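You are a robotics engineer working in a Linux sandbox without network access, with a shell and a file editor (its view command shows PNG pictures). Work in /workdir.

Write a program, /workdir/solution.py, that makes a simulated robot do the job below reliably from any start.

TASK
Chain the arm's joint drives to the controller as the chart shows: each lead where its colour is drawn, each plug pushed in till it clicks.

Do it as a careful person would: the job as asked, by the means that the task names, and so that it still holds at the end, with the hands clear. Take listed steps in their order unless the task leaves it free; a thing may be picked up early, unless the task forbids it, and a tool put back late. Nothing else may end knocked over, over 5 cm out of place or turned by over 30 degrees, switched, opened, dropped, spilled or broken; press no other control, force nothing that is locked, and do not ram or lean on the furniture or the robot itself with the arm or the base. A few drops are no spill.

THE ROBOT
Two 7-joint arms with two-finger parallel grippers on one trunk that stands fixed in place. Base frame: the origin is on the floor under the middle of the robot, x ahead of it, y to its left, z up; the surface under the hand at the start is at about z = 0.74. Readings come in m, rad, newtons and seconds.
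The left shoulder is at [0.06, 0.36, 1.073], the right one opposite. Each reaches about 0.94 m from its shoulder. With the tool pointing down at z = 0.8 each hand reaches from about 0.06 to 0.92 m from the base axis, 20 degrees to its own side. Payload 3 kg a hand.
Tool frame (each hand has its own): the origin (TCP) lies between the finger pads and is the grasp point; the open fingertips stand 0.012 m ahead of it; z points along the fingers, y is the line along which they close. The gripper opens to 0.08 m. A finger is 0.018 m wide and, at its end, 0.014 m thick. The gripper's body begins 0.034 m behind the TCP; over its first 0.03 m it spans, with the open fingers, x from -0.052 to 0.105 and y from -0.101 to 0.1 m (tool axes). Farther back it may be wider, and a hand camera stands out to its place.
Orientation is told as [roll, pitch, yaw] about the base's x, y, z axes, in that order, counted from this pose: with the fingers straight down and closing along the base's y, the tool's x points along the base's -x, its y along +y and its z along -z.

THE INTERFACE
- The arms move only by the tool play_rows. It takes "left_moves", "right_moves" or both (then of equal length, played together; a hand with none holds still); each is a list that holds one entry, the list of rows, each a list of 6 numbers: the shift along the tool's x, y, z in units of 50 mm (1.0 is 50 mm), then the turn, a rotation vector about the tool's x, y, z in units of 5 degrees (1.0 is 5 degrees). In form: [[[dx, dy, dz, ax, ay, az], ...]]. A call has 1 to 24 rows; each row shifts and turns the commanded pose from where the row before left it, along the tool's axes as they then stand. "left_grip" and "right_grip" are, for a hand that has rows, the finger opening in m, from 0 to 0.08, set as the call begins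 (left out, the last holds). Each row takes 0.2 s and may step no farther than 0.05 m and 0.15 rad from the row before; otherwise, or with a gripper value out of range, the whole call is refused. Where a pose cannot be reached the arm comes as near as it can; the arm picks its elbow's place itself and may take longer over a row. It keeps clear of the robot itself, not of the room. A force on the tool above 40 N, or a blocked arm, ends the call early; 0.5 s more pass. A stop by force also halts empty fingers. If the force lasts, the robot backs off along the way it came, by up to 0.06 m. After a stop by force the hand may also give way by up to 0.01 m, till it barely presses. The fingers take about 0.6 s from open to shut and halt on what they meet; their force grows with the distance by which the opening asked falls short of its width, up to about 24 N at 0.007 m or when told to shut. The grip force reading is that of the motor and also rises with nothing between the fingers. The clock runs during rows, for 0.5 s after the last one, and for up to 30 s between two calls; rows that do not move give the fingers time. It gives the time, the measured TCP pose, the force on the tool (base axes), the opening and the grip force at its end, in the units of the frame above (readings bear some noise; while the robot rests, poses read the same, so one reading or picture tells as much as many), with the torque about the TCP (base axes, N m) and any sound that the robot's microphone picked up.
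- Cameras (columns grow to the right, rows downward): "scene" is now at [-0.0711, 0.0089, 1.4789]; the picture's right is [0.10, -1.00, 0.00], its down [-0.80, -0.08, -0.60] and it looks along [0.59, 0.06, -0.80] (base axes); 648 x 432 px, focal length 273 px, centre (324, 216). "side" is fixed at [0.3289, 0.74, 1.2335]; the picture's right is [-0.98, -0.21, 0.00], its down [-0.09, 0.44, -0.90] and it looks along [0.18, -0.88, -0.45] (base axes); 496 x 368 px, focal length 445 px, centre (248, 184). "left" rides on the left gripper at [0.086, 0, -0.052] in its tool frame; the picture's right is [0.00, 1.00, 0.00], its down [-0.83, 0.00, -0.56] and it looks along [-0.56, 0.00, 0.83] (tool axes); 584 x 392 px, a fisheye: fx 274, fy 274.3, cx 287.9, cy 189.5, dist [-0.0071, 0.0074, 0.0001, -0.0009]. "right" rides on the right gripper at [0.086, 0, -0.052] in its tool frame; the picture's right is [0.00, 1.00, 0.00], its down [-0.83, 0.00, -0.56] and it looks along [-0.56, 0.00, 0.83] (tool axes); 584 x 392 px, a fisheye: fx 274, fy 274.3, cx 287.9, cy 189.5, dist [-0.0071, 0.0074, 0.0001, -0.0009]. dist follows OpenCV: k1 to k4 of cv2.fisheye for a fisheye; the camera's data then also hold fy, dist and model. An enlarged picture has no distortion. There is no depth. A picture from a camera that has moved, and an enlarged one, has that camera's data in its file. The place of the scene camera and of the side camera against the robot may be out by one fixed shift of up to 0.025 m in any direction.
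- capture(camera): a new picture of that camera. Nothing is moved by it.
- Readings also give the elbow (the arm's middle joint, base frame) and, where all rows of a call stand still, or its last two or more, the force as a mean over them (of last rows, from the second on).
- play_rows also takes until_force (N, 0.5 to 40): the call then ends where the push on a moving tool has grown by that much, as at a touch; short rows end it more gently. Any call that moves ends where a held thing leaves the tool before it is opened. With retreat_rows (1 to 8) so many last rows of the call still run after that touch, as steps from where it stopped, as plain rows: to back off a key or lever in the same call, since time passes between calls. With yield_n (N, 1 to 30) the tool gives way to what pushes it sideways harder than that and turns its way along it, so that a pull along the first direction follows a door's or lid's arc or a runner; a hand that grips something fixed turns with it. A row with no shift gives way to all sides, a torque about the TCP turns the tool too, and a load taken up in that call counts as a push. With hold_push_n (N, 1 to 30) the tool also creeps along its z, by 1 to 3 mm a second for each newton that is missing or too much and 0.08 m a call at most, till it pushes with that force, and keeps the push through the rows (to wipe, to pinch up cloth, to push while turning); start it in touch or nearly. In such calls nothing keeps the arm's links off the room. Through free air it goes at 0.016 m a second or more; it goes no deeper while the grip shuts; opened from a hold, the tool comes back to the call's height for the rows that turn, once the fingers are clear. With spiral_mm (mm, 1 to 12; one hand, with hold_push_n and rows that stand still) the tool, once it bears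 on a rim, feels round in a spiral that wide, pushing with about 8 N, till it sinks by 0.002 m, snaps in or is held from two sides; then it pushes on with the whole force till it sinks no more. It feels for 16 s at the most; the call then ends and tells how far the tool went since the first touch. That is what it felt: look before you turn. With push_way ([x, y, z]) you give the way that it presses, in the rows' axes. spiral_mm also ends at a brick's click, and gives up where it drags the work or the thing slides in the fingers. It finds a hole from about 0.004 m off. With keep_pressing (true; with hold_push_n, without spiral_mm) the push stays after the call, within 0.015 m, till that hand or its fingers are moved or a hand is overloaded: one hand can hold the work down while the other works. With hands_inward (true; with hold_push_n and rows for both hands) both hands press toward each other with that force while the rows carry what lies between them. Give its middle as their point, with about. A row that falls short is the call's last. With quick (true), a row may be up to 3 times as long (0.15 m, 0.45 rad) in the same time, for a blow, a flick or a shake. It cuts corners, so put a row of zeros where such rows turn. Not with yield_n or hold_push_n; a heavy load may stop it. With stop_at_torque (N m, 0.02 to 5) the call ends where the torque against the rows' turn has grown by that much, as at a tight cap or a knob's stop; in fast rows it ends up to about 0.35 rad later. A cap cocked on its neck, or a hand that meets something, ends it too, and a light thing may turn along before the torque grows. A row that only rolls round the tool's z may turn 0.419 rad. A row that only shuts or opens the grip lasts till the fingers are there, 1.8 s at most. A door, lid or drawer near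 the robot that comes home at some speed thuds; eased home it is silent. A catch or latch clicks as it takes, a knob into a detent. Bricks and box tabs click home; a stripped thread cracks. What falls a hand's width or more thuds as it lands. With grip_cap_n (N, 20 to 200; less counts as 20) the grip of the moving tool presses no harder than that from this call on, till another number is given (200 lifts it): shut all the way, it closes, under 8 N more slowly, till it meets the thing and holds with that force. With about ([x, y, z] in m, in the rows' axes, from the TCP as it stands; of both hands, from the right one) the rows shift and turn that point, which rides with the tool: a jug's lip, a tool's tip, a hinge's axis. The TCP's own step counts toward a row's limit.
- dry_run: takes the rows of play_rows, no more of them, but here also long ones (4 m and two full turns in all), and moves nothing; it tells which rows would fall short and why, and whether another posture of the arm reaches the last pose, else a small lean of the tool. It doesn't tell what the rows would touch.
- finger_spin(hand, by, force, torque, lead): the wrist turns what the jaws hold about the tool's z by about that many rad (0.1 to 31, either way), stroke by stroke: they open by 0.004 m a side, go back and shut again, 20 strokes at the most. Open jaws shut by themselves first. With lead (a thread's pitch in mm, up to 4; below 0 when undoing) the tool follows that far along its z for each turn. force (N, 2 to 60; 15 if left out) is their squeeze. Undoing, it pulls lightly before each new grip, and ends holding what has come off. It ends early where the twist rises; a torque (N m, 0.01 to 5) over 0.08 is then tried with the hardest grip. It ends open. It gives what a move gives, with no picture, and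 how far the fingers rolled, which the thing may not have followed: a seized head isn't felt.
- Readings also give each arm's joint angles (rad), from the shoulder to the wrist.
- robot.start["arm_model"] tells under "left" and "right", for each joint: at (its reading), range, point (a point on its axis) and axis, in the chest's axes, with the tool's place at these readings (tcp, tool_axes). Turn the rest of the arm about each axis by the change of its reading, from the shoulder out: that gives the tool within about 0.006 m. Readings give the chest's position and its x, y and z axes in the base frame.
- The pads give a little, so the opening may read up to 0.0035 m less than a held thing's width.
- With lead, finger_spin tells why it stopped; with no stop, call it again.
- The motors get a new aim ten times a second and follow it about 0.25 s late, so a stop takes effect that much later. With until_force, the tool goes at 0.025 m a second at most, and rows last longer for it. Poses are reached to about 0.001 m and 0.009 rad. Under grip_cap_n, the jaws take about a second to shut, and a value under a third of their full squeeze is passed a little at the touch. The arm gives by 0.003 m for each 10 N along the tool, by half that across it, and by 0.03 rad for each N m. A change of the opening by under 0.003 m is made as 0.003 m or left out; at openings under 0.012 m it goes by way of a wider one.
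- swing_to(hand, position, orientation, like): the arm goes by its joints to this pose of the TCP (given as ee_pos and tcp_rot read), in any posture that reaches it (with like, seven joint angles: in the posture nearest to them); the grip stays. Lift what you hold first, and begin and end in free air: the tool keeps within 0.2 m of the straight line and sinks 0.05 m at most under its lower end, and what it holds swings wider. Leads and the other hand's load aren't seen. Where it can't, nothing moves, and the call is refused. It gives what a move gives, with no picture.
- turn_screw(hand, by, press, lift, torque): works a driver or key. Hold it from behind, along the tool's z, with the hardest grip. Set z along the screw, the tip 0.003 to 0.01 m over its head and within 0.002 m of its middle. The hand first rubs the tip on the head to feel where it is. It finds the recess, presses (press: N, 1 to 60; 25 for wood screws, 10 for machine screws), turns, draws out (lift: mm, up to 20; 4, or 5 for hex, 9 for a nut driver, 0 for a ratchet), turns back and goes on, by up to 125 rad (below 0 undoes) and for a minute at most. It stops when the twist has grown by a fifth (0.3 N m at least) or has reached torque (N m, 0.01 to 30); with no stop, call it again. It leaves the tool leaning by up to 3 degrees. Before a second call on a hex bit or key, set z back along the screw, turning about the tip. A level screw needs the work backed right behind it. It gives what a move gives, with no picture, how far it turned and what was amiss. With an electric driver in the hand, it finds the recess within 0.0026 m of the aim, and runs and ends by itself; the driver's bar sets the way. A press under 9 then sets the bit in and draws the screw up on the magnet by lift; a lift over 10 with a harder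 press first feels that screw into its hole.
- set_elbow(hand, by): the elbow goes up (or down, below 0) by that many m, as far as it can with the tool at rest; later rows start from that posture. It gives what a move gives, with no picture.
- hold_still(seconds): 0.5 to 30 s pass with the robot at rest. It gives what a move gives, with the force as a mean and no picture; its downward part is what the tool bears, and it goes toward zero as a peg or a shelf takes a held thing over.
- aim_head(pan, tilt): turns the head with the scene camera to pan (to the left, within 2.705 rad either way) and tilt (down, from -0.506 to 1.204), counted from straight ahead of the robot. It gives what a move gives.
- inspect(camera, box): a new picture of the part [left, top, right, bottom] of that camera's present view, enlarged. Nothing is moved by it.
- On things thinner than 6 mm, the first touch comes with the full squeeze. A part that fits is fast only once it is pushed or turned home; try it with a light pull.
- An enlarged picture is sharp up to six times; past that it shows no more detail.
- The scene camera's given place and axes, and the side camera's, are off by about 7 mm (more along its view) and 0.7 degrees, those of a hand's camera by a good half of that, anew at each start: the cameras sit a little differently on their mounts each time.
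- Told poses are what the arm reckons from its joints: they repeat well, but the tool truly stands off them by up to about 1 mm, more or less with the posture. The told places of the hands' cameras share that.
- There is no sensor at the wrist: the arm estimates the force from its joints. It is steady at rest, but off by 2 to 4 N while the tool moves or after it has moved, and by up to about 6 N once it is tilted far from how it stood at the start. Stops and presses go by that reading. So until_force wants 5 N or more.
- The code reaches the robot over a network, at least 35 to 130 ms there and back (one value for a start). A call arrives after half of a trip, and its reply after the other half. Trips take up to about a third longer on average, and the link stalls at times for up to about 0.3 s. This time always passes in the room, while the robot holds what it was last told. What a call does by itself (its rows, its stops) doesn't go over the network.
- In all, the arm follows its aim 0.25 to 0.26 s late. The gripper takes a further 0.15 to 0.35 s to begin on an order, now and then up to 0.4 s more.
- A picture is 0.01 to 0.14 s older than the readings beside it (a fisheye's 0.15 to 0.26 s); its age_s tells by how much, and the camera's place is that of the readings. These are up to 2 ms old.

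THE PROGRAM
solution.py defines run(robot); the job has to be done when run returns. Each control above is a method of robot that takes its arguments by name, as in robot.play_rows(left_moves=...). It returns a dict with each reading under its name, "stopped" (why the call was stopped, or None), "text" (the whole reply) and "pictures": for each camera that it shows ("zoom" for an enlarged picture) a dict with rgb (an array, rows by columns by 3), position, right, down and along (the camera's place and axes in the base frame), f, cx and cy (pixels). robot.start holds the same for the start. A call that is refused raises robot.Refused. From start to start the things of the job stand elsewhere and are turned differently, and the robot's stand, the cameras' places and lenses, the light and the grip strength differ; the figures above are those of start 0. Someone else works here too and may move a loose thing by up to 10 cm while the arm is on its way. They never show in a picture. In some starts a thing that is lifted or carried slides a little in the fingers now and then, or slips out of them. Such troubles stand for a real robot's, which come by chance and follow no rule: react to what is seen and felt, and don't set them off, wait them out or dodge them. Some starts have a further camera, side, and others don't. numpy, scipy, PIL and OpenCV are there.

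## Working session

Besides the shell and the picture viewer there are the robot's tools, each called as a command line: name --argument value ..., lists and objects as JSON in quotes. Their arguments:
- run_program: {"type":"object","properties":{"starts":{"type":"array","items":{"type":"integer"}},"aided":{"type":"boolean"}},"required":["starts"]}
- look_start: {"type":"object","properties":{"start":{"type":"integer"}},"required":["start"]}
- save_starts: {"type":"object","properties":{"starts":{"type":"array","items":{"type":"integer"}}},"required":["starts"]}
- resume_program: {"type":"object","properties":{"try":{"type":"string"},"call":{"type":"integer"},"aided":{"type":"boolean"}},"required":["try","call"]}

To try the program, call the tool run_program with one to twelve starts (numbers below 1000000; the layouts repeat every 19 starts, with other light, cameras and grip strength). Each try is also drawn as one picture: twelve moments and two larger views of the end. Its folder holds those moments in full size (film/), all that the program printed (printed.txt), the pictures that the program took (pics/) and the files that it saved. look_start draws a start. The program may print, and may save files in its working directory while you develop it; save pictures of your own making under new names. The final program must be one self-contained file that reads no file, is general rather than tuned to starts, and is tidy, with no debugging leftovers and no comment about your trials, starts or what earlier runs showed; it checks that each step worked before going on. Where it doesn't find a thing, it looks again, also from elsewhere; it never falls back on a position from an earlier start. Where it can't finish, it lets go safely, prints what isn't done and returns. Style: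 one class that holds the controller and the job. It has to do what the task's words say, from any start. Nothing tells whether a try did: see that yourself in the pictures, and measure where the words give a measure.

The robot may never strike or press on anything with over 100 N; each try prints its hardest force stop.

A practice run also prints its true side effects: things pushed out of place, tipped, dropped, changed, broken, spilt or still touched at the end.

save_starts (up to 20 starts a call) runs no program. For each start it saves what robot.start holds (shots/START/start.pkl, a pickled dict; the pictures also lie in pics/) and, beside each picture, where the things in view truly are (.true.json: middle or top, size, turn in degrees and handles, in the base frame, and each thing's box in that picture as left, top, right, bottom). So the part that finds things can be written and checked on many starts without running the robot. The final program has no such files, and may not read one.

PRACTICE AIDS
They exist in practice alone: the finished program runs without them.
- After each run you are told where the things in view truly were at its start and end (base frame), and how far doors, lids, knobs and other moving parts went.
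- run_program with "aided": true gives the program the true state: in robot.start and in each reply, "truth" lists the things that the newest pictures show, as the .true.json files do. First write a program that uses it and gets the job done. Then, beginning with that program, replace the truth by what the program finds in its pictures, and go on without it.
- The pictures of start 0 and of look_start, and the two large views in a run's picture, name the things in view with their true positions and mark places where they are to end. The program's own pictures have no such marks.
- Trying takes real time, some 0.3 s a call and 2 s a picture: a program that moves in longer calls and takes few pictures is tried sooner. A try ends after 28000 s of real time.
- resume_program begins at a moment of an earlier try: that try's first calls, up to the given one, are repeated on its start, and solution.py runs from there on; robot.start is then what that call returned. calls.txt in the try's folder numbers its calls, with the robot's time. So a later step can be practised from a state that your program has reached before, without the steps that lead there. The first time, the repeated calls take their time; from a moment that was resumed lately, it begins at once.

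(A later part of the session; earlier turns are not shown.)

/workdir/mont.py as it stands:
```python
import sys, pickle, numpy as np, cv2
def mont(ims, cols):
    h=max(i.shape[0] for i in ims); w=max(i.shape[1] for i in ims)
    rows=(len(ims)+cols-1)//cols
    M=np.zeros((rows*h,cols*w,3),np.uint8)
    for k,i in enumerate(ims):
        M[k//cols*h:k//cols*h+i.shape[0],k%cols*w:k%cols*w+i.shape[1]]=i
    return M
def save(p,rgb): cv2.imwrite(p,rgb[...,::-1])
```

```bash
cd /workdir && sed -n 860,1300p core.py; cat dbg.py; cat nv.sh
```

```text
        if not 0.012 < self.grip_at(hand, place, axes) < 0.019:
            raise Setback("the grip missed the plug")
        offset = (self.pose(hand)[0] - plug["centre"]) @ self.spin(plug["yaw"])
        return dict(route["hold"], behind=-offset[0], above=offset[2])

    def put_down(self, hand, hold):
        """Let go of a plug; lower it to the table first, unless it sits in a socket."""
        place, axes = self.pose(hand)
        if self.holds(hand) and self.against_rail(place)[0] > 0.042:
            self.move(hand, (np.r_[place[:2], LYING + hold["above"] + 0.001], axes), guard=6)
        if self.shut[hand]:
            self.set_grip(hand, OPENING)

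    def free_spot(self, plug, along):
        """A place near `along`, before the drives, with as little clutter as can be."""

        def cost(spot):
            crowd = self.crowding(plug, self.place(*spot, LYING), self.rail[3])
            return np.hypot(spot[0] - 0.08, spot[1] - along) + 0.1 * (crowd > 0) + 0.001 * crowd

        spots = product(np.arange(0.07, 0.15, 0.01), along + np.arange(-0.03, 0.031, 0.01))
        return self.place(*min(spots, key=cost), LYING + 0.001)

    def shift(self, plug, spot, yaw):
        """Take a plug where it is and lay it on a spot, turned as far toward `yaw` as may be."""
        for most, hold in product((2.2, 1.4, 0.0), [LEANING] if plug["stuck"] else SHIFTING):
            turn = np.clip(self.wrap(yaw - plug["yaw"]), -most, most)
            start = self.wrap(plug["yaw"] + hold["flip"])
            route = self.plug_route(plug, spot, plug["yaw"] + turn, hold)
            hand = max(abs(start), abs(start + turn)) < 2.3 and self.hand_for(plug["colour"], route)
            if hand:
                break
        else:
            raise Setback("no hand can take the plug")
        try:
            hold = self.take_plug(hand, plug, route)
            path = self.plug_route(plug, spot, plug["yaw"] + turn, hold)["carry"]
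            self.go(hand, path[:-1], guard=32 if plug["stuck"] else 10)
            self.move(hand, path[-1], guard=6)
        except Setback:
            self.spurned[plug["colour"]] = hand
            raise
        finally:
            self.put_down(hand, hold)
            self.park(hand)

    def push_home(self, hand):
        """Push the held plug into the socket before it; tells whether it clicked.

        The plug feels for the hole in a spiral. If it jams inside, it is rocked as it is pushed.
        """
        inward = self.spin(self.rail[3])[:, 0]
        for spiral in (5, 8, 8):
            place, axes = self.pose(hand)
            push = partial(self.call, "play_rows", hold_push_n=28, push_way=(inward @ axes).tolist())
            if self.against_rail(place)[0] > 0.037:
                reply = push(**{hand + "_moves": [[[0.0] * 6] * 6]}, spiral_mm=spiral)
            else:
                mouth = (0.028 * inward - [0, 0, LEANING["above"]]) @ axes
                reply = push(**{hand + "_moves": [ROCKING]}, about=mouth.tolist())
                place, axes = self.pose(hand)
                self.move(hand, (place - 0.005 * inward, axes))
            if any(sound in str(reply.get("heard")) for sound in ("snap", "click")):
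                return True
        return False

    def seat(self, plug, socket):
        """Take a plug and push it into a socket; tells whether a hand could try that."""
        yaw = self.rail[3]
        outside, before, home = (self.place(SEATED_BACK + gap, SOCKETS[socket], self.rail[2])
                                 for gap in (0.065, 0.017, -0.003))
        route = self.plug_route(plug, before, yaw, LEANING)
        hand = self.hand_for(plug["colour"], route, [
            self.holding(place, yaw, LEANING) for place in (home, outside + [0, 0, 0.1])])
        if not hand:
            return False
        hold = LEANING
        try:
            hold = self.take_plug(hand, plug, route)
            if self.state[hand + "_grip_width"] < 0.0152:
                raise Setback("the plug lies on its side")
            path = self.plug_route(plug, before, yaw, hold)["carry"]
            self.go(hand, path[:-1], guard=10)
            self.move(hand, path[-1], guard=8)
            if not self.holds(hand):
                raise Setback("the plug slipped from the fingers")
            if not self.push_home(hand):
                self.go(hand, [self.holding(outside, yaw, hold)], guard=32)
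                raise Setback("the plug did not click")
            self.clicked.add(socket)
            self.set_grip(hand, OPENING)
        except Setback:
            self.spurned[plug["colour"]] = hand
            raise
        finally:
            self.put_down(hand, hold)
            self.park(hand)
        return True

    # ----------------------------------------------------------------------- job

    def home(self, colour):
        return self.order.index(colour)

    def sockets_of(self, colour):
        return [2 * self.home(colour), 2 * self.home(colour) + 1]

    def open_sockets(self, colour):
        return [socket for socket in self.sockets_of(colour) if socket not in self.clicked]

    def plugs_of(self, colour):
        """The loose plugs of a lead, from left to right."""
        return sorted((plug for plug in self.loose if plug["colour"] == colour),
                      key=lambda plug: self.against_rail(plug["centre"])[1])

    def askew(self, plug):
        return abs(self.wrap(plug["yaw"] - self.rail[3]))

    def handy(self, plug):
        """Whether a plug can be taken as it lies and be put into a socket."""
        centre, yaw = plug["centre"], plug["yaw"]
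        own = self.count_within(self.cords[plug["colour"]], centre, yaw, (-0.024, 0.028), (0, 0.017))
        return self.askew(plug) < 1.6 and own + self.crowding(plug, centre, yaw) < 4 \
            and self.intrusion(self.holding(centre, yaw, LEANING)) < 0.006

    def astray(self, colour):
        """Whether a lead has no plug in and does not lie neatly before its own sockets."""
        plugs = self.plugs_of(colour)
        if len(self.open_sockets(colour)) < 2 or not plugs:
            return False
        backs, alongs = self.against_rail(np.array([plug["centre"] for plug in plugs]))
        neat = len(plugs) == 2 and backs.max() < 0.125 and alongs[1] - alongs[0] > 0.04 \
            and all(self.handy(plug) and self.askew(plug) < 0.6 for plug in plugs)
        elsewhere = np.abs(alongs - SLOTS[self.home(colour)]).max() > 0.085
        return elsewhere or (not neat and self.steps[colour, "laid"] < 3)

    def ready(self, colour):
        """Whether a lead can be plugged in without any other being moved first."""
        tangled = any(self.astray(other) for pair in self.stacked if colour in pair
                      for other in pair)
        return not (tangled or self.astray(colour)) and all(map(self.handy, self.plugs_of(colour)))

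    def room(self, plug):
        """The distance from a plug to the nearest plug of another lead."""
        others = [other["centre"] for other in self.loose if other["colour"] != plug["colour"]]
        others += [self.place(SEATED_BACK, SOCKETS[socket], LYING)
                   for socket in self.clicked - set(self.sockets_of(plug["colour"]))]
        return min((np.linalg.norm(other - plug["centre"]) for other in others), default=1.0)

    def obstruction(self, colour, slot):
        """What it costs to use a slot while this lead lies as it does now."""
        back, along = self.against_rail(self.spread[colour])
        cord = np.sum((abs(along - SLOTS[slot]) < 0.06) & (back < 0.26)) > 15
        plug = any(abs(self.against_rail(plug["centre"])[1] - SLOTS[slot]) < 0.07
                   for plug in self.plugs_of(colour))
        return 7 if plug else 3 if cord else 0

    def plan(self, leads):
        """The lead and the slot with which the cheapest way to bring these leads home begins.

        A lead should be lifted only while no other lies on it, and be laid only in a free slot
        that the same hand reaches.
        """
        movable = [colour for colour in leads if len(self.open_sockets(colour)) == 2]
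        strays = [colour for colour in movable if self.astray(colour)]
        blocks = {(colour, slot): self.obstruction(colour, slot)
                  for colour in self.order for slot in range(len(SLOTS))}

        @lru_cache(maxsize=None)
        def effort(colour, now, slot):
            if now is None:
                holds = self.cord_holds(colour)
                start = holds[0][1] if holds else self.plugs_of(colour)[0]["centre"]
            else:
                start = self.place(0.215, SLOTS[now], TABLE)
            ends = [start, self.place(0.03, SLOTS[slot], TABLE)]
            strain = min(self.strain(hand, ends) for hand in SIDES)
            return 2 + np.linalg.norm(ends[1] - start) + 100 * max(0, strain) \
                + 2 * self.steps[colour, slot]

        @lru_cache(maxsize=None)
        def cheapest(state):
            slots = dict(zip(self.order, state))
            if all(colour not in strays if now is None else now == self.home(colour)
                   for colour, now in slots.items()):
                return 0, None, None
            options = []
            for colour, slot in product(movable, range(len(SLOTS))):
                now = slots[colour]
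                if now is not None and (now == self.home(colour) or slot != self.home(colour)):
                    continue
                cost = effort(colour, now, slot)
                for other, there in slots.items():
                    if other != colour and there is None:
                        cost += blocks[other, slot]
                        cost += 10 * (now is None and (other, colour) in self.stacked)
                    elif other != colour:
                        cost += 10 * (there == slot)
                after = tuple(slot if other == colour else slots[other] for other in self.order)
                options.append((cost + cheapest(after)[0], colour, slot))
            return min(options)

        return cheapest((None,) * len(self.order))[1:]

    def bring(self, colour, slot):
        """Carry a lead to a slot; where that cannot be done, draw it to a better place first."""
        self.steps[colour, slot] += 1
        along, fails = SLOTS[slot], self.fails[colour] % 5
        if fails < 2 and self.carry(colour, self.lifting_routes(colour, along)):
            self.steps[colour, "laid"] += slot == self.home(colour)
        elif fails == 4 or not self.carry(
                colour, islice(self.dragging_routes(colour, along), 6 * (fails % 2), None)):
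            plugs = self.plugs_of(colour)
            plug = plugs[self.steps[colour, "any"] % len(plugs)]
            now = self.against_rail(plug["centre"])[1]
            spot = self.place(0.19, np.clip(along, now - 0.1, now + 0.1), LYING + 0.001)
            self.shift(plug, spot, plug["yaw"])

    def unhook(self, upper, lower):
        """Part two leads that are hooked through each other, by lifting a plug over the other."""
        self.steps["unhook"] += 1
        plug = min(self.plugs_of(upper),
                   key=lambda plug: cdist([plug["centre"]], self.stacked[upper, lower]).min())
        ways = (self.spread[lower] - plug["centre"]) * [1, 1, 0]
        way = ways[np.argmin(np.linalg.norm(ways, axis=1))]
        spot = plug["centre"] + way * (1 + 0.045 / np.linalg.norm(way)) + [0, 0, 0.001]
        self.shift(plug, spot, plug["yaw"])

    def connect(self, colour):
        """Seat a plug of a lead, or else lay it afresh; failing that, begin the lead anew.

        The plug with less room goes first, because its mate then swings outward.
        """
        plugs, sockets = self.plugs_of(colour), self.open_sockets(colour)
        if len(plugs) < len(sockets):
            along = self.against_rail(plugs[0]["centre"])[1]
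            sockets = sorted(sockets, key=lambda socket: abs(SOCKETS[socket] - along))
        pairs = sorted(zip(plugs, sockets), key=lambda pair: self.room(pair[0]))
        for plug, socket in pairs:
            if self.fails[colour] % 3 < 2 and self.handy(plug) and self.seat(plug, socket):
                return
        self.steps[colour, "shift"] += 1
        if self.steps[colour, "shift"] % 3:
            plug, socket = pairs[self.steps[colour, "shift"] % len(pairs)]
            self.shift(plug, self.free_spot(plug, SOCKETS[socket]), self.rail[3])
        else:
            self.clicked -= set(self.sockets_of(colour)) & self.filled
            self.steps[colour, "laid"] = 0

    def next_step(self, leads):
        """The lead to work on next, and the step to take with it."""
        for plug in self.loose:
            if plug["stuck"] and plug["colour"] in leads:
                spot = self.place(0.09, self.against_rail(plug["centre"])[1], LYING + 0.001)
                return plug["colour"], partial(self.shift, plug, spot, self.rail[3])
        for upper, lower in sorted(self.stacked, key=lambda pair: len(self.stacked[pair])):
            if (lower, upper) in self.stacked and upper in leads and self.steps["unhook"] < 3:
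                return upper, partial(self.unhook, upper, lower)
        colour, slot = next(filter(self.ready, leads), None), None
        if not colour:
            colour, slot = self.plan(leads)
        if slot is not None:
            return colour, partial(self.bring, colour, slot)
        colour = colour or min(leads, key=lambda colour: self.steps[colour, "any"])
        return colour, partial(self.connect, colour)

    def wire(self):
        """Lay each lead before its sockets and plug it in; look and plan before every step."""
        while True:
            self.survey()
            leads = [colour for colour in self.order if self.open_sockets(colour)
                     and self.plugs_of(colour) and self.steps[colour, "any"] < MOST_STEPS]
            if not leads:
                return
            colour, step = self.next_step(leads)
            self.steps[colour, "any"] += 1
            try:
                step()
                self.fails[colour] = 0
            except Setback as setback:
                self.fails[colour] += 1
                print(f"{colour} lead: {setback}; looking again")

    def run(self):
        try:
            for hand in SIDES:
                self.park(hand)
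            self.measure_rail()
            self.read_chart()
            self.wire()
        except Setback as trouble:
            print(f"Stopped: {trouble}")
        undone = [colour for colour in self.order or HUES
                  if not self.order or self.open_sockets(colour)]
        print(f"Not plugged in: {', '.join(undone)}." if undone else "All leads are plugged in.")


def run(robot):
    Wiring(robot).run()


# ======================= practice logging (not part of the final program) =======================
import time as _time, pickle as _pickle, traceback as _tb
def note(*a):
    with open("notes.txt", "a") as f: print(*a, file=f)
CAP = 1700
class Logged(Wiring):
    n = 0; truth = None; t0 = _time.time()
    def call(self, control, **a):
        t = _time.time()
        r = super().call(control, **a); self.n += 1
        with open("calls.log", "a") as f: _print(self.n, control, {k: (len(v[0]) if k.endswith("moves") else v) for k, v in a.items()}, r["text"][:900].replace("\n", " | "), file=f)
        if r.get("truth"): self.truth = r["truth"]
        if r.get("stopped") or r.get("heard") or "out of reach" in r["text"]:
            note("   !", control, "t=%.1f" % r["clock"], "heard=%s" % r.get("heard"), str(r.get("stopped"))[:150], "SHORT" if "out of reach" in r["text"] else "")
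        return r
    def tr(self): return [q for q in self.truth or [] if q["name"] == "network plug"]
    def show(self, p):
        b, a = self.against_rail(p["centre"]); s = "%s(%d,%d y%d q%d" % (p["colour"][0].upper(), b*1e3, a*1e3, np.degrees(p["yaw"]), p["quality"]*100)
        if self.tr():
            q = min(self.tr(), key=lambda q: np.linalg.norm(p["centre"]-q["centre"])); e = (p["centre"]-q["centre"])*1e3
            ey = np.degrees(self.wrap(p["yaw"]-np.radians(q["yaw"]+90))); h = round(1e3*np.diff(q["foot_top_z"])[0])
            e = e @ self.spin(p["yaw"])
            s += " e%.0f,%.0f,%.0f" % (e[0], e[1], ey) + (" t%d h%d" % (q["tilt"], h) if h != 15 else "")
        return s + ")"
    def move(self, hand, goal, **k):
        ok = super().move(hand, goal, **k)
        if not ok: note("   miss", hand, np.round(goal[0], 3), "err", np.round((self.pose(hand)[0]-goal[0])*1e3, 1), k, self.state[hand+"_joint angles"])
        return ok
    def calibrate(self, hand, along):
        super().calibrate(hand, along); note("calib", hand, np.round(self.mount[hand]*1e3, 1), self.white[hand])
    def measure_rail(self):
        super().measure_rail(); note("rail", np.round(self.rail*1e3, 1), "scene", np.round(self.mount["scene"]*1e3, 1))
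    def fit_rail(self, s, doubt):
        super().fit_rail(s, doubt); note("fit_rail", [int(k[1]) for k in s], np.round(self.misses(s, self.rail), 1))
    def read_chart(self):
        super().read_chart(); note("chart", self.order)
    def survey(self):
        if self.state["clock"] > CAP: raise Setback("practice time cap")
        super().survey()
        note("[%.0fs real %.0fs]" % (self.state["clock"], _time.time()-self.t0), "clicked", sorted(self.clicked), "filled", sorted(self.filled), *[self.show(p) for c in HUES for p in self.plugs_of(c)])
        _pickle.dump({k: getattr(self, k) for k in ("mount", "white", "rail", "order")}, open("calib.pkl", "wb"))
    def find_plugs(self, view, masks, colour):
        r = super().find_plugs(view, masks, colour)
        if view["camera"] != "scene": self.near = r
        return r
    def take_plug(self, hand, plug, route):
        self.near = []
        try: w = super().take_plug(hand, plug, route)
        finally: note("   take", hand, *[self.show(p) for p in self.near], "w", self.state[hand+"_grip_width"], "z %.4f" % self.pose(hand)[0][2], "j6", self.state[hand+"_joint angles"][5])
        return w
    def take_cord(self, hand, colour, route):
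        try: super().take_cord(hand, colour, route)
        finally: note("   cord", hand, np.round(np.array(self.against_rail(route["grasp"][0]))*1e3), "b%d" % round(1e3*self.against_rail(route["lay"][-1][0])[0]), "moved %.1f" % (1e3*np.linalg.norm((self.pose(hand)[0]-route["grasp"][0])[:2])), "hang %.3f" % (route["lift"][-2][0][2]-PINCH_HEIGHT) if route["travel"] else "DRAG z%.4f" % route["grasp"][0][2], "w", self.state[hand+"_grip_width"])
    def bring(self, colour, slot):
        note(" BRING", colour, "to %d" % (SLOTS[slot]*1e3), [a[0]+b[0] for a, b in self.stacked] or ""); return super().bring(colour, slot)
    def unhook(self, a, b):
        note(" UNHOOK", a, b); return super().unhook(a, b)
    def carry(self, colour, routes):
        r = super().carry(colour, routes)
        if not r: note("   no route")
        return r
    def reaches(self, hand, path):
        r = super().reaches(hand, path)
        if not r: note("   d"+hand[0])
        return r
    def shift(self, plug, spot, yaw):
        note(" SHIFT", self.show(plug), "STUCK" if plug["stuck"] else "", "to", np.round(np.array(self.against_rail(spot))*1e3)); return super().shift(plug, spot, yaw)
    def seat(self, plug, socket):
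        note(" SEAT", self.show(plug), "in", socket); r = super().seat(plug, socket)
        if not r: note("   no hand")
        return r
    def push_home(self, hand):
        r = super().push_home(hand); p = self.pose(hand)[0]; b, a = self.against_rail(p)
        note("   push", r, "back %.1f along %+.1f z %+.1f" % (b*1e3, 1e3*(a-SOCKETS[np.argmin(abs(SOCKETS-a))]), 1e3*(p[2]-self.rail[2])), self.state.get("the %s tool went since the first touch" % hand), "w", self.state[hand+"_grip_width"])
        return r
_print = print
def print(*a, **k):
    if "file" not in k: note("   PRINT", *[str(x)[:150] for x in a])
    if "file" in k or "looking again" not in str(a[0]): _print(*a, **k)
def run(robot):
    try: Logged(robot).run()
    except Exception: note(_tb.format_exc()); raise
#!/bin/bash
# compact notes: nv.sh <run dir>
sed -E 's/^(\[[^]]*\]).*/\1/; s/stopped in row 6 \((left|right) hand\): it sank.*//; s/; the commanded.*//; s/ stacked set\(\)//; s/the force on the tool changed by as much as was asked/GUARD/; s/ q[0-9]+//g; s/ \[-?[0-9.e-]+, -?[0-9.e-]+, -?[0-9.e-]+\] w 0.016[0-9]//; s/ e-?[0-2],-?[0-2],-?[0-2]\)/)/g; s/ w 0.016[23] z 0.75[0-9]*//; s/ w 0.003[0-9]//; s/ hang 0.1(7[89]|8[012])//; s/play_rows t=[0-9.]* heard=None//; s/ [(](left|right) hand[)]//' $1/notes.txt | grep -v '^   ! play_rows t=[0-9.]* heard=snap *$' | tr -d '\n' | sed -E 's/\[([0-9]+)s real/\n[\1s r/g; s/  +/ | /g' | cut -c1-${2:-420}; echo
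```

```bash
cd /workdir && cp core.py core_v4.py && cat core.py dbg.py > solution.py && python -c "import solution" && ls runs | tail -5
```

```text
019_start3
019_start6
019_start7
019_start8
020_start12
```

run_program --starts '[18,6,17,0,2,4,5,9,11,37,20,29]' --aided true

```text
start 18: the program ran to its end; ended at 1757 s after 910 calls; force stops 0; side effects: none; picture: runs/021_start18/film.png
truly, at the start (base frame, m): network lead middle [0.531, -0.025, 0.743]; network plug middle [0.636, -0.018, 0.747], turned -110.0 degrees; network plug middle [0.607, -0.097, 0.747], turned -110.0 degrees; network lead middle [0.489, 0.218, 0.745]; network plug middle [0.589, 0.267, 0.747], turned -85.0 degrees; network plug middle [0.579, 0.191, 0.748], turned -77.0 degrees; network lead middle [0.528, -0.204, 0.743]; network plug middle [0.62, -0.153, 0.747], turned -85.0 degrees; network plug middle [0.628, -0.237, 0.747], turned -85.0 degrees; network lead middle [0.488, 0.128, 0.745]; network plug middle [0.59, 0.126, 0.748], turned -115.0 degrees; network plug middle [0.562, 0.052, 0.747], turned -113.0 degrees
truly, at the end (base frame, m): network lead middle [0.601, 0.237, 0.761]; network plug middle [0.696, 0.288, 0.774], turned -89.0 degrees; network plug middle [0.696, 0.187, 0.774], turned -90.0 degrees; network lead middle [0.527, 0.092, 0.746]; network plug middle [0.627, 0.158, 0.747], turned -81.0 degrees; network plug middle [0.616, 0.026, 0.747], turned -95.0 degrees; network lead middle [0.555, -0.36, 0.743]; network plug middle [0.649, -0.309, 0.747], turned -87.0 degrees; network plug middle [0.653, -0.399, 0.747], turned -85.0 degrees; network lead middle [0.528, 0.088, 0.744]; network plug middle [0.63, 0.129, 0.747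], turned -93.0 degrees; network plug middle [0.617, 0.048, 0.747], turned -83.0 degrees
Stopped: practice time cap
Not plugged in: blue, red, green.

start 6: the program ran to its end; ended at 616 s after 368 calls; force stops 0; side effects: none; picture: runs/021_start6/film.png
truly, at the start (base frame, m): network lead middle [0.488, -0.157, 0.743]; network plug middle [0.573, -0.096, 0.747], turned -78.0 degrees; network plug middle [0.591, -0.179, 0.747], turned -78.0 degrees; network lead middle [0.54, 0.203, 0.743]; network plug middle [0.62, 0.272, 0.747], turned -73.0 degrees; network plug middle [0.645, 0.192, 0.747], turned -73.0 degrees; network lead middle [0.503, -0.302, 0.743]; network plug middle [0.599, -0.259, 0.747], turned -89.0 degrees; network plug middle [0.6, -0.343, 0.747], turned -89.0 degrees; network lead middle [0.54, 0.039, 0.743]; network plug middle [0.633, 0.089, 0.747], turned -85.0 degrees; network plug middle [0.64, 0.005, 0.747], turned -85.0 degrees; wiring chart middle [0.9, -0.049, 0.873], turned -88.0 degrees
truly, at the end (base frame, m): network lead middle [0.601, 0.187, 0.761]; network plug middle [0.696, 0.238, 0.774], turned -90.0 degrees; network plug middle [0.696, 0.137, 0.774], turned -90.0 degrees; network lead middle [0.601, 0.043, 0.76]; network plug middle [0.696, 0.093, 0.774], turned -90.0 degrees; network plug middle [0.696, -0.008, 0.774], turned -90.0 degrees; network lead middle [0.602, -0.102, 0.76]; network plug middle [0.696, -0.052, 0.774], turned -90.0 degrees; network plug middle [0.696, -0.153, 0.774], turned -90.0 degrees; network lead middle [0.602, -0.247, 0.76]; network plug middle [0.696, -0.197, 0.774], turned -90.0 degrees; network plug middle [0.696, -0.298, 0.774], turned -90.0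 degrees
All leads are plugged in.

start 17: the program ran to its end; ended at 618 s after 365 calls; force stops 0; side effects: none; picture: runs/021_start17/film.png
truly, at the start (base frame, m): network lead middle [0.416, -0.064, 0.743]; network plug middle [0.519, -0.047, 0.747], turned -104.0 degrees; network plug middle [0.499, -0.129, 0.747], turned -104.0 degrees; network lead middle [0.408, 0.203, 0.743]; network plug middle [0.466, 0.291, 0.747], turned -57.0 degrees; network plug middle [0.512, 0.22, 0.747], turned -57.0 degrees; network lead middle [0.447, -0.179, 0.743]; network plug middle [0.553, -0.179, 0.747], turned -113.0 degrees; network plug middle [0.519, -0.256, 0.747], turned -113.0 degrees; network lead middle [0.384, 0.094, 0.743]; network plug middle [0.487, 0.114, 0.747], turned -102.0 degrees; network plug middle [0.47, 0.032, 0.747], turned -102.0 degrees; wiring chart middle [0.856, 0.004, 0.873], turned -93.0 degrees
truly, at the end (base frame, m): network lead middle [0.502, 0.238, 0.759]; network plug middle [0.596, 0.288, 0.774], turned -90.0 degrees; network plug middle [0.596, 0.187, 0.774], turned -90.0 degrees; network lead middle [0.501, 0.092, 0.761]; network plug middle [0.596, 0.143, 0.774], turned -90.0 degrees; network plug middle [0.596, 0.042, 0.774], turned -90.0 degrees; network lead middle [0.502, -0.052, 0.758]; network plug middle [0.596, -0.002, 0.774], turned -90.0 degrees; network plug middle [0.596, -0.103, 0.774], turned -90.0 degrees; network lead middle [0.502, -0.197, 0.761]; network plug middle [0.596, -0.147, 0.774], turned -90.0 degrees; network plug middle [0.596, -0.248, 0.774], turned -90.0 degrees
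All leads are plugged in.

start 0: the program ran to its end; ended at 731 s after 430 calls; force stops 0; side effects: none; picture: runs/021_start0/film.png
truly, at the start (base frame, m): network lead middle [0.438, -0.098, 0.743]; network plug middle [0.541, -0.075, 0.747], turned -101.0 degrees; network plug middle [0.524, -0.158, 0.747], turned -101.0 degrees; network lead middle [0.373, 0.232, 0.743]; network plug middle [0.478, 0.22, 0.747], turned -120.0 degrees; network plug middle [0.436, 0.147, 0.747], turned -120.0 degrees; network lead middle [0.397, -0.277, 0.743]; network plug middle [0.497, -0.242, 0.747], turned -95.0 degrees; network plug middle [0.49, -0.326, 0.747], turned -95.0 degrees; network lead middle [0.457, 0.094, 0.743]; network plug middle [0.551, 0.153, 0.747], turned -91.0 degrees; network plug middle [0.55, 0.069, 0.747], turned -90.0 degrees; wiring chart middle [0.848, 0.098, 0.873], turned -86.0 degrees
truly, at the end (base frame, m): network lead middle [0.501, 0.187, 0.761]; network plug middle [0.596, 0.238, 0.774], turned -90.0 degrees; network plug middle [0.596, 0.137, 0.774], turned -90.0 degrees; network lead middle [0.501, 0.043, 0.76]; network plug middle [0.596, 0.093, 0.774], turned -90.0 degrees; network plug middle [0.596, -0.008, 0.774], turned -90.0 degrees; network lead middle [0.502, -0.103, 0.76]; network plug middle [0.596, -0.052, 0.774], turned -90.0 degrees; network plug middle [0.596, -0.153, 0.774], turned -90.0 degrees; network lead middle [0.503, -0.263, 0.762]; network plug middle [0.596, -0.197, 0.774], turned -90.0 degrees; network plug middle [0.596, -0.298, 0.774], turned -90.0 degrees
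All leads are plugged in.

start 2: the program ran to its end; ended at 608 s after 367 calls; force stops 0; side effects: none; picture: runs/021_start2/film.png
truly, at the start (base frame, m): network lead middle [0.539, -0.009, 0.743]; network plug middle [0.643, -0.026, 0.747], turned -123.0 degrees; network plug middle [0.597, -0.097, 0.747], turned -123.0 degrees; network lead middle [0.49, 0.29, 0.743]; network plug middle [0.595, 0.279, 0.747], turned -119.0 degrees; network plug middle [0.554, 0.206, 0.747], turned -119.0 degrees; network lead middle [0.422, -0.065, 0.743]; network plug middle [0.528, -0.068, 0.747], turned -115.0 degrees; network plug middle [0.492, -0.144, 0.747], turned -115.0 degrees; network lead middle [0.541, 0.132, 0.743]; network plug middle [0.645, 0.121, 0.747], turned -120.0 degrees; network plug middle [0.604, 0.047, 0.747], turned -120.0 degrees
truly, at the end (base frame, m): network lead middle [0.602, 0.237, 0.76]; network plug middle [0.696, 0.288, 0.774], turned -90.0 degrees; network plug middle [0.696, 0.187, 0.774], turned -90.0 degrees; network lead middle [0.601, 0.092, 0.76]; network plug middle [0.696, 0.143, 0.774], turned -90.0 degrees; network plug middle [0.696, 0.042, 0.774], turned -90.0 degrees; network lead middle [0.601, -0.053, 0.761]; network plug middle [0.696, -0.002, 0.774], turned -89.0 degrees; network plug middle [0.696, -0.103, 0.774], turned -90.0 degrees; network lead middle [0.601, -0.198, 0.761]; network plug middle [0.696, -0.147, 0.774], turned -90.0 degrees; network plug middle [0.696, -0.248, 0.775], turned -89.0 degrees
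All leads are plugged in.

start 4: the program ran to its end; ended at 686 s after 396 calls; force stops 0; side effects: none; picture: runs/021_start4/film.png
truly, at the start (base frame, m): network lead middle [0.515, -0.149, 0.743]; network plug middle [0.609, -0.102, 0.747], turned -87.0 degrees; network plug middle [0.613, -0.186, 0.747], turned -87.0 degrees; network lead middle [0.388, 0.09, 0.743]; network plug middle [0.488, 0.123, 0.747], turned -95.0 degrees; network plug middle [0.48, 0.039, 0.747], turned -95.0 degrees; network lead middle [0.437, -0.312, 0.743]; network plug middle [0.494, -0.223, 0.747], turned -56.0 degrees; network plug middle [0.54, -0.293, 0.747], turned -56.0 degrees; network lead middle [0.402, -0.054, 0.743]; network plug middle [0.497, -0.01, 0.747], turned -89.0 degrees; network plug middle [0.499, -0.094, 0.747], turned -88.0 degrees
truly, at the end (base frame, m): network lead middle [0.552, 0.188, 0.76]; network plug middle [0.646, 0.238, 0.774], turned -90.0 degrees; network plug middle [0.646, 0.137, 0.774], turned -90.0 degrees; network lead middle [0.551, 0.042, 0.761]; network plug middle [0.646, 0.093, 0.774], turned -90.0 degrees; network plug middle [0.646, -0.008, 0.774], turned -90.0 degrees; network lead middle [0.552, -0.103, 0.76]; network plug middle [0.646, -0.052, 0.774], turned -90.0 degrees; network plug middle [0.646, -0.153, 0.774], turned -89.0 degrees; network lead middle [0.552, -0.247, 0.76]; network plug middle [0.646, -0.197, 0.774], turned -90.0 degrees; network plug middle [0.646, -0.298, 0.774], turned -90.0 degrees
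All leads are plugged in.

start 5: the program ran to its end; ended at 663 s after 371 calls; force stops 0; side effects: none; picture: runs/021_start5/film.png
truly, at the start (base frame, m): network lead middle [0.5, -0.128, 0.743]; network plug middle [0.573, -0.052, 0.747], turned -67.0 degrees; network plug middle [0.606, -0.129, 0.747], turned -67.0 degrees; network lead middle [0.51, 0.212, 0.743]; network plug middle [0.614, 0.23, 0.747], turned -104.0 degrees; network plug middle [0.594, 0.148, 0.747], turned -104.0 degrees; network lead middle [0.426, -0.302, 0.743]; network plug middle [0.506, -0.234, 0.747], turned -73.0 degrees; network plug middle [0.53, -0.314, 0.747], turned -73.0 degrees; network lead middle [0.497, 0.04, 0.743]; network plug middle [0.592, 0.085, 0.747], turned -88.0 degrees; network plug middle [0.594, 0.001, 0.747], turned -88.0 degrees; wiring chart middle [0.874, -0.022, 0.873], turned -91.0 degrees
truly, at the end (base frame, m): network lead middle [0.551, 0.188, 0.761]; network plug middle [0.646, 0.238, 0.774], turned -90.0 degrees; network plug middle [0.646, 0.137, 0.774], turned -90.0 degrees; network lead middle [0.551, 0.043, 0.76]; network plug middle [0.646, 0.093, 0.774], turned -90.0 degrees; network plug middle [0.646, -0.008, 0.774], turned -90.0 degrees; network lead middle [0.552, -0.102, 0.759]; network plug middle [0.646, -0.052, 0.774], turned -90.0 degrees; network plug middle [0.646, -0.153, 0.774], turned -90.0 degrees; network lead middle [0.552, -0.247, 0.76]; network plug middle [0.646, -0.197, 0.774], turned -90.0 degrees; network plug middle [0.646, -0.298, 0.774], turned -90.0 degrees
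All leads are plugged in.

start 9: the program ran to its end; ended at 688 s after 400 calls; force stops 0; side effects: none; picture: runs/021_start9/film.png
truly, at the start (base frame, m): network lead middle [0.459, -0.121, 0.743]; network plug middle [0.557, -0.084, 0.747], turned -92.0 degrees; network plug middle [0.553, -0.168, 0.747], turned -93.0 degrees; network lead middle [0.354, 0.021, 0.743]; network plug middle [0.452, 0.061, 0.748], turned -91.0 degrees; network plug middle [0.45, -0.023, 0.747], turned -91.0 degrees; network lead middle [0.383, -0.176, 0.745]; network plug middle [0.485, -0.151, 0.748], turned -101.0 degrees; network plug middle [0.47, -0.234, 0.747], turned -99.0 degrees; network lead middle [0.463, 0.066, 0.743]; network plug middle [0.552, 0.122, 0.747], turned -81.0 degrees; network plug middle [0.565, 0.039, 0.747], turned -81.0 degrees; wiring chart middle [0.871, -0.056, 0.873], turned -85.0 degrees
truly, at the end (base frame, m): network lead middle [0.502, 0.137, 0.76]; network plug middle [0.596, 0.188, 0.774], turned -90.0 degrees; network plug middle [0.596, 0.087, 0.774], turned -89.0 degrees; network lead middle [0.501, -0.007, 0.761]; network plug middle [0.596, 0.043, 0.774], turned -90.0 degrees; network plug middle [0.596, -0.058, 0.775], turned -90.0 degrees; network lead middle [0.502, -0.153, 0.76]; network plug middle [0.596, -0.102, 0.774], turned -90.0 degrees; network plug middle [0.596, -0.203, 0.774], turned -90.0 degrees; network lead middle [0.502, -0.297, 0.759]; network plug middle [0.596, -0.247, 0.774], turned -89.0 degrees; network plug middle [0.596, -0.348, 0.774], turned -90.0 degrees
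All leads are plugged in.

start 11: the program ran to its end; ended at 648 s after 387 calls; force stops 0; side effects: none; picture: runs/021_start11/film.png
truly, at the start (base frame, m): network lead middle [0.513, -0.091, 0.743]; network plug middle [0.609, -0.048, 0.747], turned -89.0 degrees; network plug middle [0.61, -0.132, 0.747], turned -89.0 degrees; network lead middle [0.506, 0.29, 0.743]; network plug middle [0.593, 0.35, 0.747], turned -79.0 degrees; network plug middle [0.609, 0.267, 0.747], turned -79.0 degrees; network lead middle [0.48, -0.293, 0.743]; network plug middle [0.533, -0.202, 0.747], turned -54.0 degrees; network plug middle [0.583, -0.27, 0.747], turned -54.0 degrees; network lead middle [0.499, 0.115, 0.743]; network plug middle [0.603, 0.132, 0.747], turned -104.0 degrees; network plug middle [0.583, 0.05, 0.747], turned -104.0 degrees
truly, at the end (base frame, m): network lead middle [0.552, 0.238, 0.759]; network plug middle [0.646, 0.288, 0.774], turned -90.0 degrees; network plug middle [0.646, 0.187, 0.774], turned -90.0 degrees; network lead middle [0.551, 0.092, 0.761]; network plug middle [0.646, 0.143, 0.774], turned -90.0 degrees; network plug middle [0.646, 0.042, 0.774], turned -90.0 degrees; network lead middle [0.552, -0.053, 0.759]; network plug middle [0.646, -0.002, 0.774], turned -90.0 degrees; network plug middle [0.646, -0.103, 0.774], turned -90.0 degrees; network lead middle [0.552, -0.197, 0.759]; network plug middle [0.646, -0.147, 0.774], turned -90.0 degrees; network plug middle [0.646, -0.248, 0.774], turned -90.0 degrees
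All leads are plugged in.

start 37: the program ran to its end; ended at 733 s after 416 calls; force stops 0; side effects: none; picture: runs/021_start37/film.png
truly, at the start (base frame, m): network lead middle [0.531, -0.025, 0.743]; network plug middle [0.636, -0.018, 0.747], turned -110.0 degrees; network plug middle [0.607, -0.097, 0.747], turned -110.0 degrees; network lead middle [0.489, 0.218, 0.745]; network plug middle [0.589, 0.267, 0.747], turned -85.0 degrees; network plug middle [0.579, 0.191, 0.748], turned -77.0 degrees; network lead middle [0.528, -0.204, 0.743]; network plug middle [0.62, -0.153, 0.747], turned -85.0 degrees; network plug middle [0.628, -0.237, 0.747], turned -85.0 degrees; network lead middle [0.488, 0.128, 0.745]; network plug middle [0.59, 0.126, 0.748], turned -115.0 degrees; network plug middle [0.562, 0.052, 0.747], turned -113.0 degrees
truly, at the end (base frame, m): network lead middle [0.601, 0.238, 0.761]; network plug middle [0.696, 0.288, 0.774], turned -90.0 degrees; network plug middle [0.696, 0.187, 0.774], turned -90.0 degrees; network lead middle [0.601, 0.091, 0.762]; network plug middle [0.696, 0.143, 0.774], turned -90.0 degrees; network plug middle [0.696, 0.042, 0.775], turned -90.0 degrees; network lead middle [0.601, -0.053, 0.761]; network plug middle [0.696, -0.002, 0.774], turned -90.0 degrees; network plug middle [0.696, -0.103, 0.774], turned -90.0 degrees; network lead middle [0.602, -0.197, 0.761]; network plug middle [0.696, -0.146, 0.774], turned -90.0 degrees; network plug middle [0.696, -0.248, 0.774], turned -90.0 degrees
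All leads are plugged in.

start 20: the program ran to its end; ended at 683 s after 394 calls; force stops 0; side effects: none; picture: runs/021_start20/film.png
truly, at the start (base frame, m): network lead middle [0.465, -0.089, 0.743]; network plug middle [0.514, 0.004, 0.747], turned -51.0 degrees; network plug middle [0.567, -0.062, 0.747], turned -51.0 degrees; network lead middle [0.389, 0.17, 0.743]; network plug middle [0.44, 0.262, 0.747], turned -53.0 degrees; network plug middle [0.491, 0.195, 0.747], turned -53.0 degrees; network lead middle [0.45, -0.249, 0.743]; network plug middle [0.523, -0.173, 0.747], turned -68.0 degrees; network plug middle [0.556, -0.25, 0.747], turned -67.0 degrees; network lead middle [0.495, 0.215, 0.743]; network plug middle [0.599, 0.198, 0.747], turned -123.0 degrees; network plug middle [0.553, 0.127, 0.747], turned -123.0 degrees
truly, at the end (base frame, m): network lead middle [0.552, 0.239, 0.758]; network plug middle [0.646, 0.288, 0.774], turned -90.0 degrees; network plug middle [0.646, 0.187, 0.774], turned -91.0 degrees; network lead middle [0.552, 0.092, 0.76]; network plug middle [0.646, 0.143, 0.774], turned -90.0 degrees; network plug middle [0.646, 0.042, 0.774], turned -90.0 degrees; network lead middle [0.552, -0.052, 0.76]; network plug middle [0.646, -0.002, 0.774], turned -90.0 degrees; network plug middle [0.646, -0.102, 0.774], turned -90.0 degrees; network lead middle [0.552, -0.196, 0.76]; network plug middle [0.646, -0.146, 0.774], turned -91.0 degrees; network plug middle [0.646, -0.248, 0.774], turned -90.0 degrees
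All leads are plugged in.

start 29: the program ran to its end; ended at 605 s after 366 calls; force stops 0; side effects: none; picture: runs/021_start29/film.png
truly, at the start (base frame, m): network lead middle [0.471, -0.059, 0.743]; network plug middle [0.564, -0.012, 0.747], turned -87.0 degrees; network plug middle [0.569, -0.095, 0.747], turned -87.0 degrees; network lead middle [0.429, 0.168, 0.743]; network plug middle [0.533, 0.182, 0.747], turned -106.0 degrees; network plug middle [0.51, 0.101, 0.747], turned -106.0 degrees; network lead middle [0.53, -0.238, 0.743]; network plug middle [0.596, -0.156, 0.747], turned -62.0 degrees; network plug middle [0.635, -0.23, 0.747], turned -62.0 degrees; network lead middle [0.534, 0.102, 0.743]; network plug middle [0.638, 0.117, 0.747], turned -105.0 degrees; network plug middle [0.616, 0.036, 0.747], turned -105.0 degrees
truly, at the end (base frame, m): network lead middle [0.601, 0.237, 0.761]; network plug middle [0.696, 0.288, 0.774], turned -90.0 degrees; network plug middle [0.696, 0.187, 0.774], turned -90.0 degrees; network lead middle [0.601, 0.092, 0.761]; network plug middle [0.696, 0.143, 0.774], turned -90.0 degrees; network plug middle [0.696, 0.042, 0.775], turned -90.0 degrees; network lead middle [0.601, -0.053, 0.761]; network plug middle [0.696, -0.002, 0.774], turned -90.0 degrees; network plug middle [0.696, -0.103, 0.774], turned -90.0 degrees; network lead middle [0.602, -0.197, 0.76]; network plug middle [0.696, -0.147, 0.774], turned -90.0 degrees; network plug middle [0.696, -0.248, 0.774], turned -90.0 degrees
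All leads are plugged in.
```

```bash
cd /workdir && ./nv.sh runs/021_start18 330; echo ======; ./nv.sh runs/021_start37 330
```

```text
calib left [ 1.3 -2. | -1.8 | 0. | 0. | -1.9] [207.49895 198.75143 180.16234]calib right [ 5.5 -2.6 | 3.5 | 0. | 0. | -0.6] [174.28171 163.09952 139.6737 ]fit_rail [2, 0, 1, 5, 7, 6] [-2. | -0.2 -2.1 | 0. | -2.4 | 0.1 | 1.4 | 0.4 | 2.8 | 0.1 | 2.6 -0.5]rail [712.2 287.5 774.3 | -0.8] scene [ 0.2 | 0.2 | 8.2 -1.2 -8.9 -4.1]chart 
[41s r 37s] UNHOOK green blue SHIFT G(119,161 y-25 e2,1,-1 t88 h17) | to [142. | 62.] | take left G(120,160 y-25 e0,0,-0 t88 h17) j6 0.449
[73s r 79s] BRING blue to -115 ['bg'] | cord left [273. | 51.] b217 moved 3.7 hang 0.192
[132s r 191s] BRING blue to 195 ['bg'] | cord left [ 213. -100.] b241 moved 6.8 hang 0.184
[217s r 328s] BRING blue to 651 ['bg'] | cord right [238. 194.] b210 moved 3.7
[278s r 440s] BRING blue to 195 ['bg'] | cord right [208. 652.] b238 moved 5.3
[343s r 557s] BRING blue to -115 ['bg'] | cord left [234. 194.] b214 moved 5.2
[404s r 672s] BRING blue to 195 ['bg'] | cord left [ 210. -111.] b240 moved 6.2 hang 0.183
[464s r 783s] BRING blue to 50 ['bg'] | cord left [233. 185.] b236 moved 4.2
[521s r 894s] BRING blue to 195 ['bg'] | cord left [233. | 62.] b239 moved 4.9 w 0.004
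[581s r 996s] BRING red to 651 ['bg'] | cord right [238. 498.] b211 moved 1.9
[639s r 1079s] BRING green to 485 ['bg'] | cord right [235. 180.] b235 moved 3.5
[698s r 1183s] BRING blue to 195 ['bg'] | cord left [238. 502.] b239 moved 4.8 | ! | None SHORT | ! | None SHORT | miss left [ 0.637 -0.199 | 0.981] err [-1.7 | 1.1 -7.2] {'guard': 10} [0.789, 1.154, -0.068, 0.489, 0.065, 1.492, -0.986] | PRINT blue lead: the arm fell short; looking again
[756s r 1287s] BRING blue to 195 ['bg'] | cord right [238. 500.] b240 moved 5.7 hang 0.183
[818s r 1393s] BRING green to 485 ['bg'] | cord right [234. 178.] b242 moved 2.9 hang 0.205
[881s r 1513s] BRING blue to 195 ['bg'] | cord right [244. 512.] b238 moved 5.8
[972s r 1648s] BRING green to 485 ['bg'] | cord right [239. 203.] b239 moved 5.3
[1035s r 1751s] BRING blue to 195 ['bg'] | cord right [236. 484.] b239 moved 6.1
[1100s r 1849s] BRING green to 485 ['bg'] | cord right [238. 186.] b242 moved 9.6 hang 0.213
[1162s r 1948s] BRING blue to 195 ['bg'] | cord right [241. 504.] b236 moved 4.5
[1227s r 2050s] BRING green to 485 ['bg'] | cord right [233. 182.] b242 moved 0.5 hang 0.187 w 0.0176 | PRINT green lead: the cord is no longer where it was seen; looking again
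[1245s r 2062s] BRING green to 485 ['bg'] | dl | dl | cord right [229. 176.] b242 moved 9.2 hang 0.198
[1308s r 2159s] BRING blue to 195 ['bg'] | cord right [243. 492.] b238 moved 4.4
[1373s r 2261s] BRING green to 485 ['bg'] | dl | dl | cord right [238. 190.] b242 moved 8.8 hang 0.203
[1435s r 2379s] BRING blue to 195 ['bg'] | cord right [243. 500.] b235 moved 4.3
[1500s r 2526s] BRING green to 485 ['bg'] | dl | dl | cord right [231. 180.] b242 moved 9.5 hang 0.189
[1563s r 2675s] BRING yellow to 50 ['bg'] | cord left [224. 300.] b238 moved 0.9
[1623s r 2774s] SEAT Y(87,97 y-1) in 1 | take left Y(88,96 y0) j6 -0.255 | push True back 29.0 along -1.2 z +9.3
[1658s r 2824s] SEAT Y(75,-12 y27) in 0 | take left Y(76,-13 y27) j6 -0.14 | push True back 29.5 along -0.7 z +9.7
[1691s r 2867s] BRING blue to 195 ['bg'] | cord right [241. 510.] b236 moved 4.2 | PRINT Stopped: practice time cap | PRINT Not plugged in: blue, red, green.

======
calib left [-3.3 -3.4 -0.1 | 0. | 0. | -6.1] [184.99388 180.2207 | 160.44519]calib right [ 5.4 -3.7 -8.4 | 0. | 0. | 0.6] [166.47235 163.3971 | 145.31471]fit_rail [0, 1, 2, 5, 6, 7] [-1.3 | 0.1 -1.9 | 0. | -1.7 -0.3 | 1.4 | 0. | 1.8 | 0. | 2.2 -0. ]rail [710.3 288.4 774.4 | 1.3] scene [-1.6 -5.8 12.4 | 4.5 | 1. | 8.8]chart ['yel
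[39s r 36s] UNHOOK green blue SHIFT G(119,161 y-26 e0,1,-1 t88 h17) | to [142. | 62.] | take left G(120,161 y-25 e-1,-1,-0 t88 h18) w 0.0158 z 0.7581 j6 0.438
[73s r 80s] BRING blue to -115 ['bg'] | ! | stopped in row 4: GUARD | cord left [272. | 45.] b217 moved 2.3 hang 0.194
[136s r 171s] BRING green to 195 | cord left [287. | 84.] b237 moved 1.7
[194s r 257s] BRING yellow to 50 | cord left [230. 296.] b237 moved 1.8
[256s r 347s] SEAT Y(89,91 y2) in 1 | take left Y(89,91 y2) w 0.0158 z 0.7569 j6 -0.251 | push True back 28.9 along +0.9 z +9.5 [0.0084, -0.0005, 0.0004] w 0.0158
[289s r 387s] SEAT Y(76,-13 y28) in 0 | take left Y(77,-14 y28) w 0.0158 z 0.7569 j6 -0.129 | push True back 27.9 along +0.8 z +9.5 [0.0089, 0.0002, 0.0006] w 0.0158
[324s r 424s] BRING red to 340 | cord right [238. 498.] b236 moved 1.0 w 0.0029
[388s r 514s] SEAT R(86,286 y3) in 4 | take left R(88,285 y2) w 0.0158 z 0.7574 j6 0.194 | push True back 29.1 along +0.9 z +10.3 [0.008, -0.0003, 0.0004] w 0.0158
[422s r 555s] SEAT R(63,396 y-21) in 5 | take right R(63,396 y-21) w 0.0158 z 0.7565 j6 0.246 | push True back 28.1 along +0.1 z +9.1 [0.0079, 0.0, 0.0006] w 0.0158
[458s r 602s] BRING green to 485 | cord right [238. 199.] b237 moved 1.5
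[522s r 695s] SEAT G(94,431 y1) in 6 | take right G(95,430 y1) w 0.0158 z 0.7562 j6 -0.202 | push True back 27.8 along +0.1 z +8.9 [0.0084, 0.0001, 0.0005] w 0.0158
[558s r 739s] SEAT G(68,543 y-22) in 7 | take right G(69,543 y-21) w 0.0158 z 0.7564 j6 -0.084 | push True back 29.3 along +0.4 z +9.3 [0.0076, -0.0001, 0.0003] w 0.0158
[592s r 778s] BRING blue to 195 | cord left [ 221. -101.] b237 moved 0.7
[654s r 864s] SEAT B(89,136 y6) in 2 | take left B(90,136 y5) w 0.0158 z 0.7574 j6 -0.147 | push True back 28.0 along +1.2 z +10.2 [0.0085, -0.0001, 0.0006] w 0.0158
[689s r 904s] SEAT B(68,249 y-18) in 3 | take left B(70,249 y-18) w 0.0158 z 0.7567 j6 -0.101 | push True back 28.8 along +0.7 z +9.8 [0.0086, -0.0004, 0.0008] w 0.0158
[732s r 947s] | PRINT All leads are plugged in.
```

```bash
cd /workdir && cat top.py; python top.py runs/021_start18 ":15" 3
```

```text
# top-view montage of the surveys of a run: top.py <run dir> [slice] [cols]
import sys,glob,json,pickle,types,os
from core import *
from mont import *
from PIL import Image
def load(f):
    d=json.load(open(f)); d['rgb']=np.array(Image.open(f[:-5]+'.png').convert('RGB')); return d
def surveys(d):
    w=Wiring(types.SimpleNamespace(start={'pictures':{}})); w.__dict__.update(pickle.load(open(d+'/calib.pkl','rb')))
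    F=sorted((f for f in glob.glob(d+'/pics/*zoom*.json') if 'true' not in f),key=lambda f:int(os.path.basename(f).split('_')[0]))
    out=[];cur=[]
    for f in F:
        j=json.load(open(f))
        if j['position'][2]<1.3: cur=[]; continue
        j['rgb']=np.zeros((2,2,3),np.uint8); v=w.corrected(w.view_of('scene',j),w.mount['scene'])
        b,a=w.against_rail(w.ground(v,[324,216],TABLE))
        if b<0.06: continue
        if a<.1: cur=[]
        cur.append((f,v))
        if len(cur)==3: out.append(cur); cur=[]
    return w,out
def top(w,S,res=.0016):
    B,A=np.meshgrid(np.arange(-.03,.31,res),np.arange(-.2,.74,res),indexing='ij')
    X=np.r_[w.rail[:2],TABLE+.004]-np.dstack([B,A,0*A])@w.spin(w.rail[3]).T
    im=np.zeros(B.shape+(3,),np.uint8)
    for f,v in S:
        u=w.project(v,X).astype(np.float32); ok=(u[...,0]>1)&(u[...,0]<646)&(u[...,1]>1)&(u[...,1]<430)
        src=cv2.GaussianBlur(load(f)['rgb'],(0,0),.7)
        im[ok]=np.uint8(np.clip(cv2.remap(src,u[...,0],u[...,1],1)*(185/w.white['scene']),0,255))[ok]
    return im
if __name__=='__main__':
    w,S=surveys(sys.argv[1]); I=[]; last=None
    for n,s in enumerate(S):
        im=top(w,s)
        if last is not None and (np.abs(im.astype(int)-last).max(2)>60).sum()<40: continue
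        last=im.copy(); cv2.putText(im,f"{n} p{os.path.basename(s[0][0]).split('_')[0]}",(3,14),0,.5,(255,0,255),1); I.append(im)
    if len(sys.argv)>2: I=eval('I['+sys.argv[2]+']')
    save('view/m1.png',mont(I,int(sys.argv[3]) if len(sys.argv)>3 else 3)); print(len(S),len(I))
29 15
```

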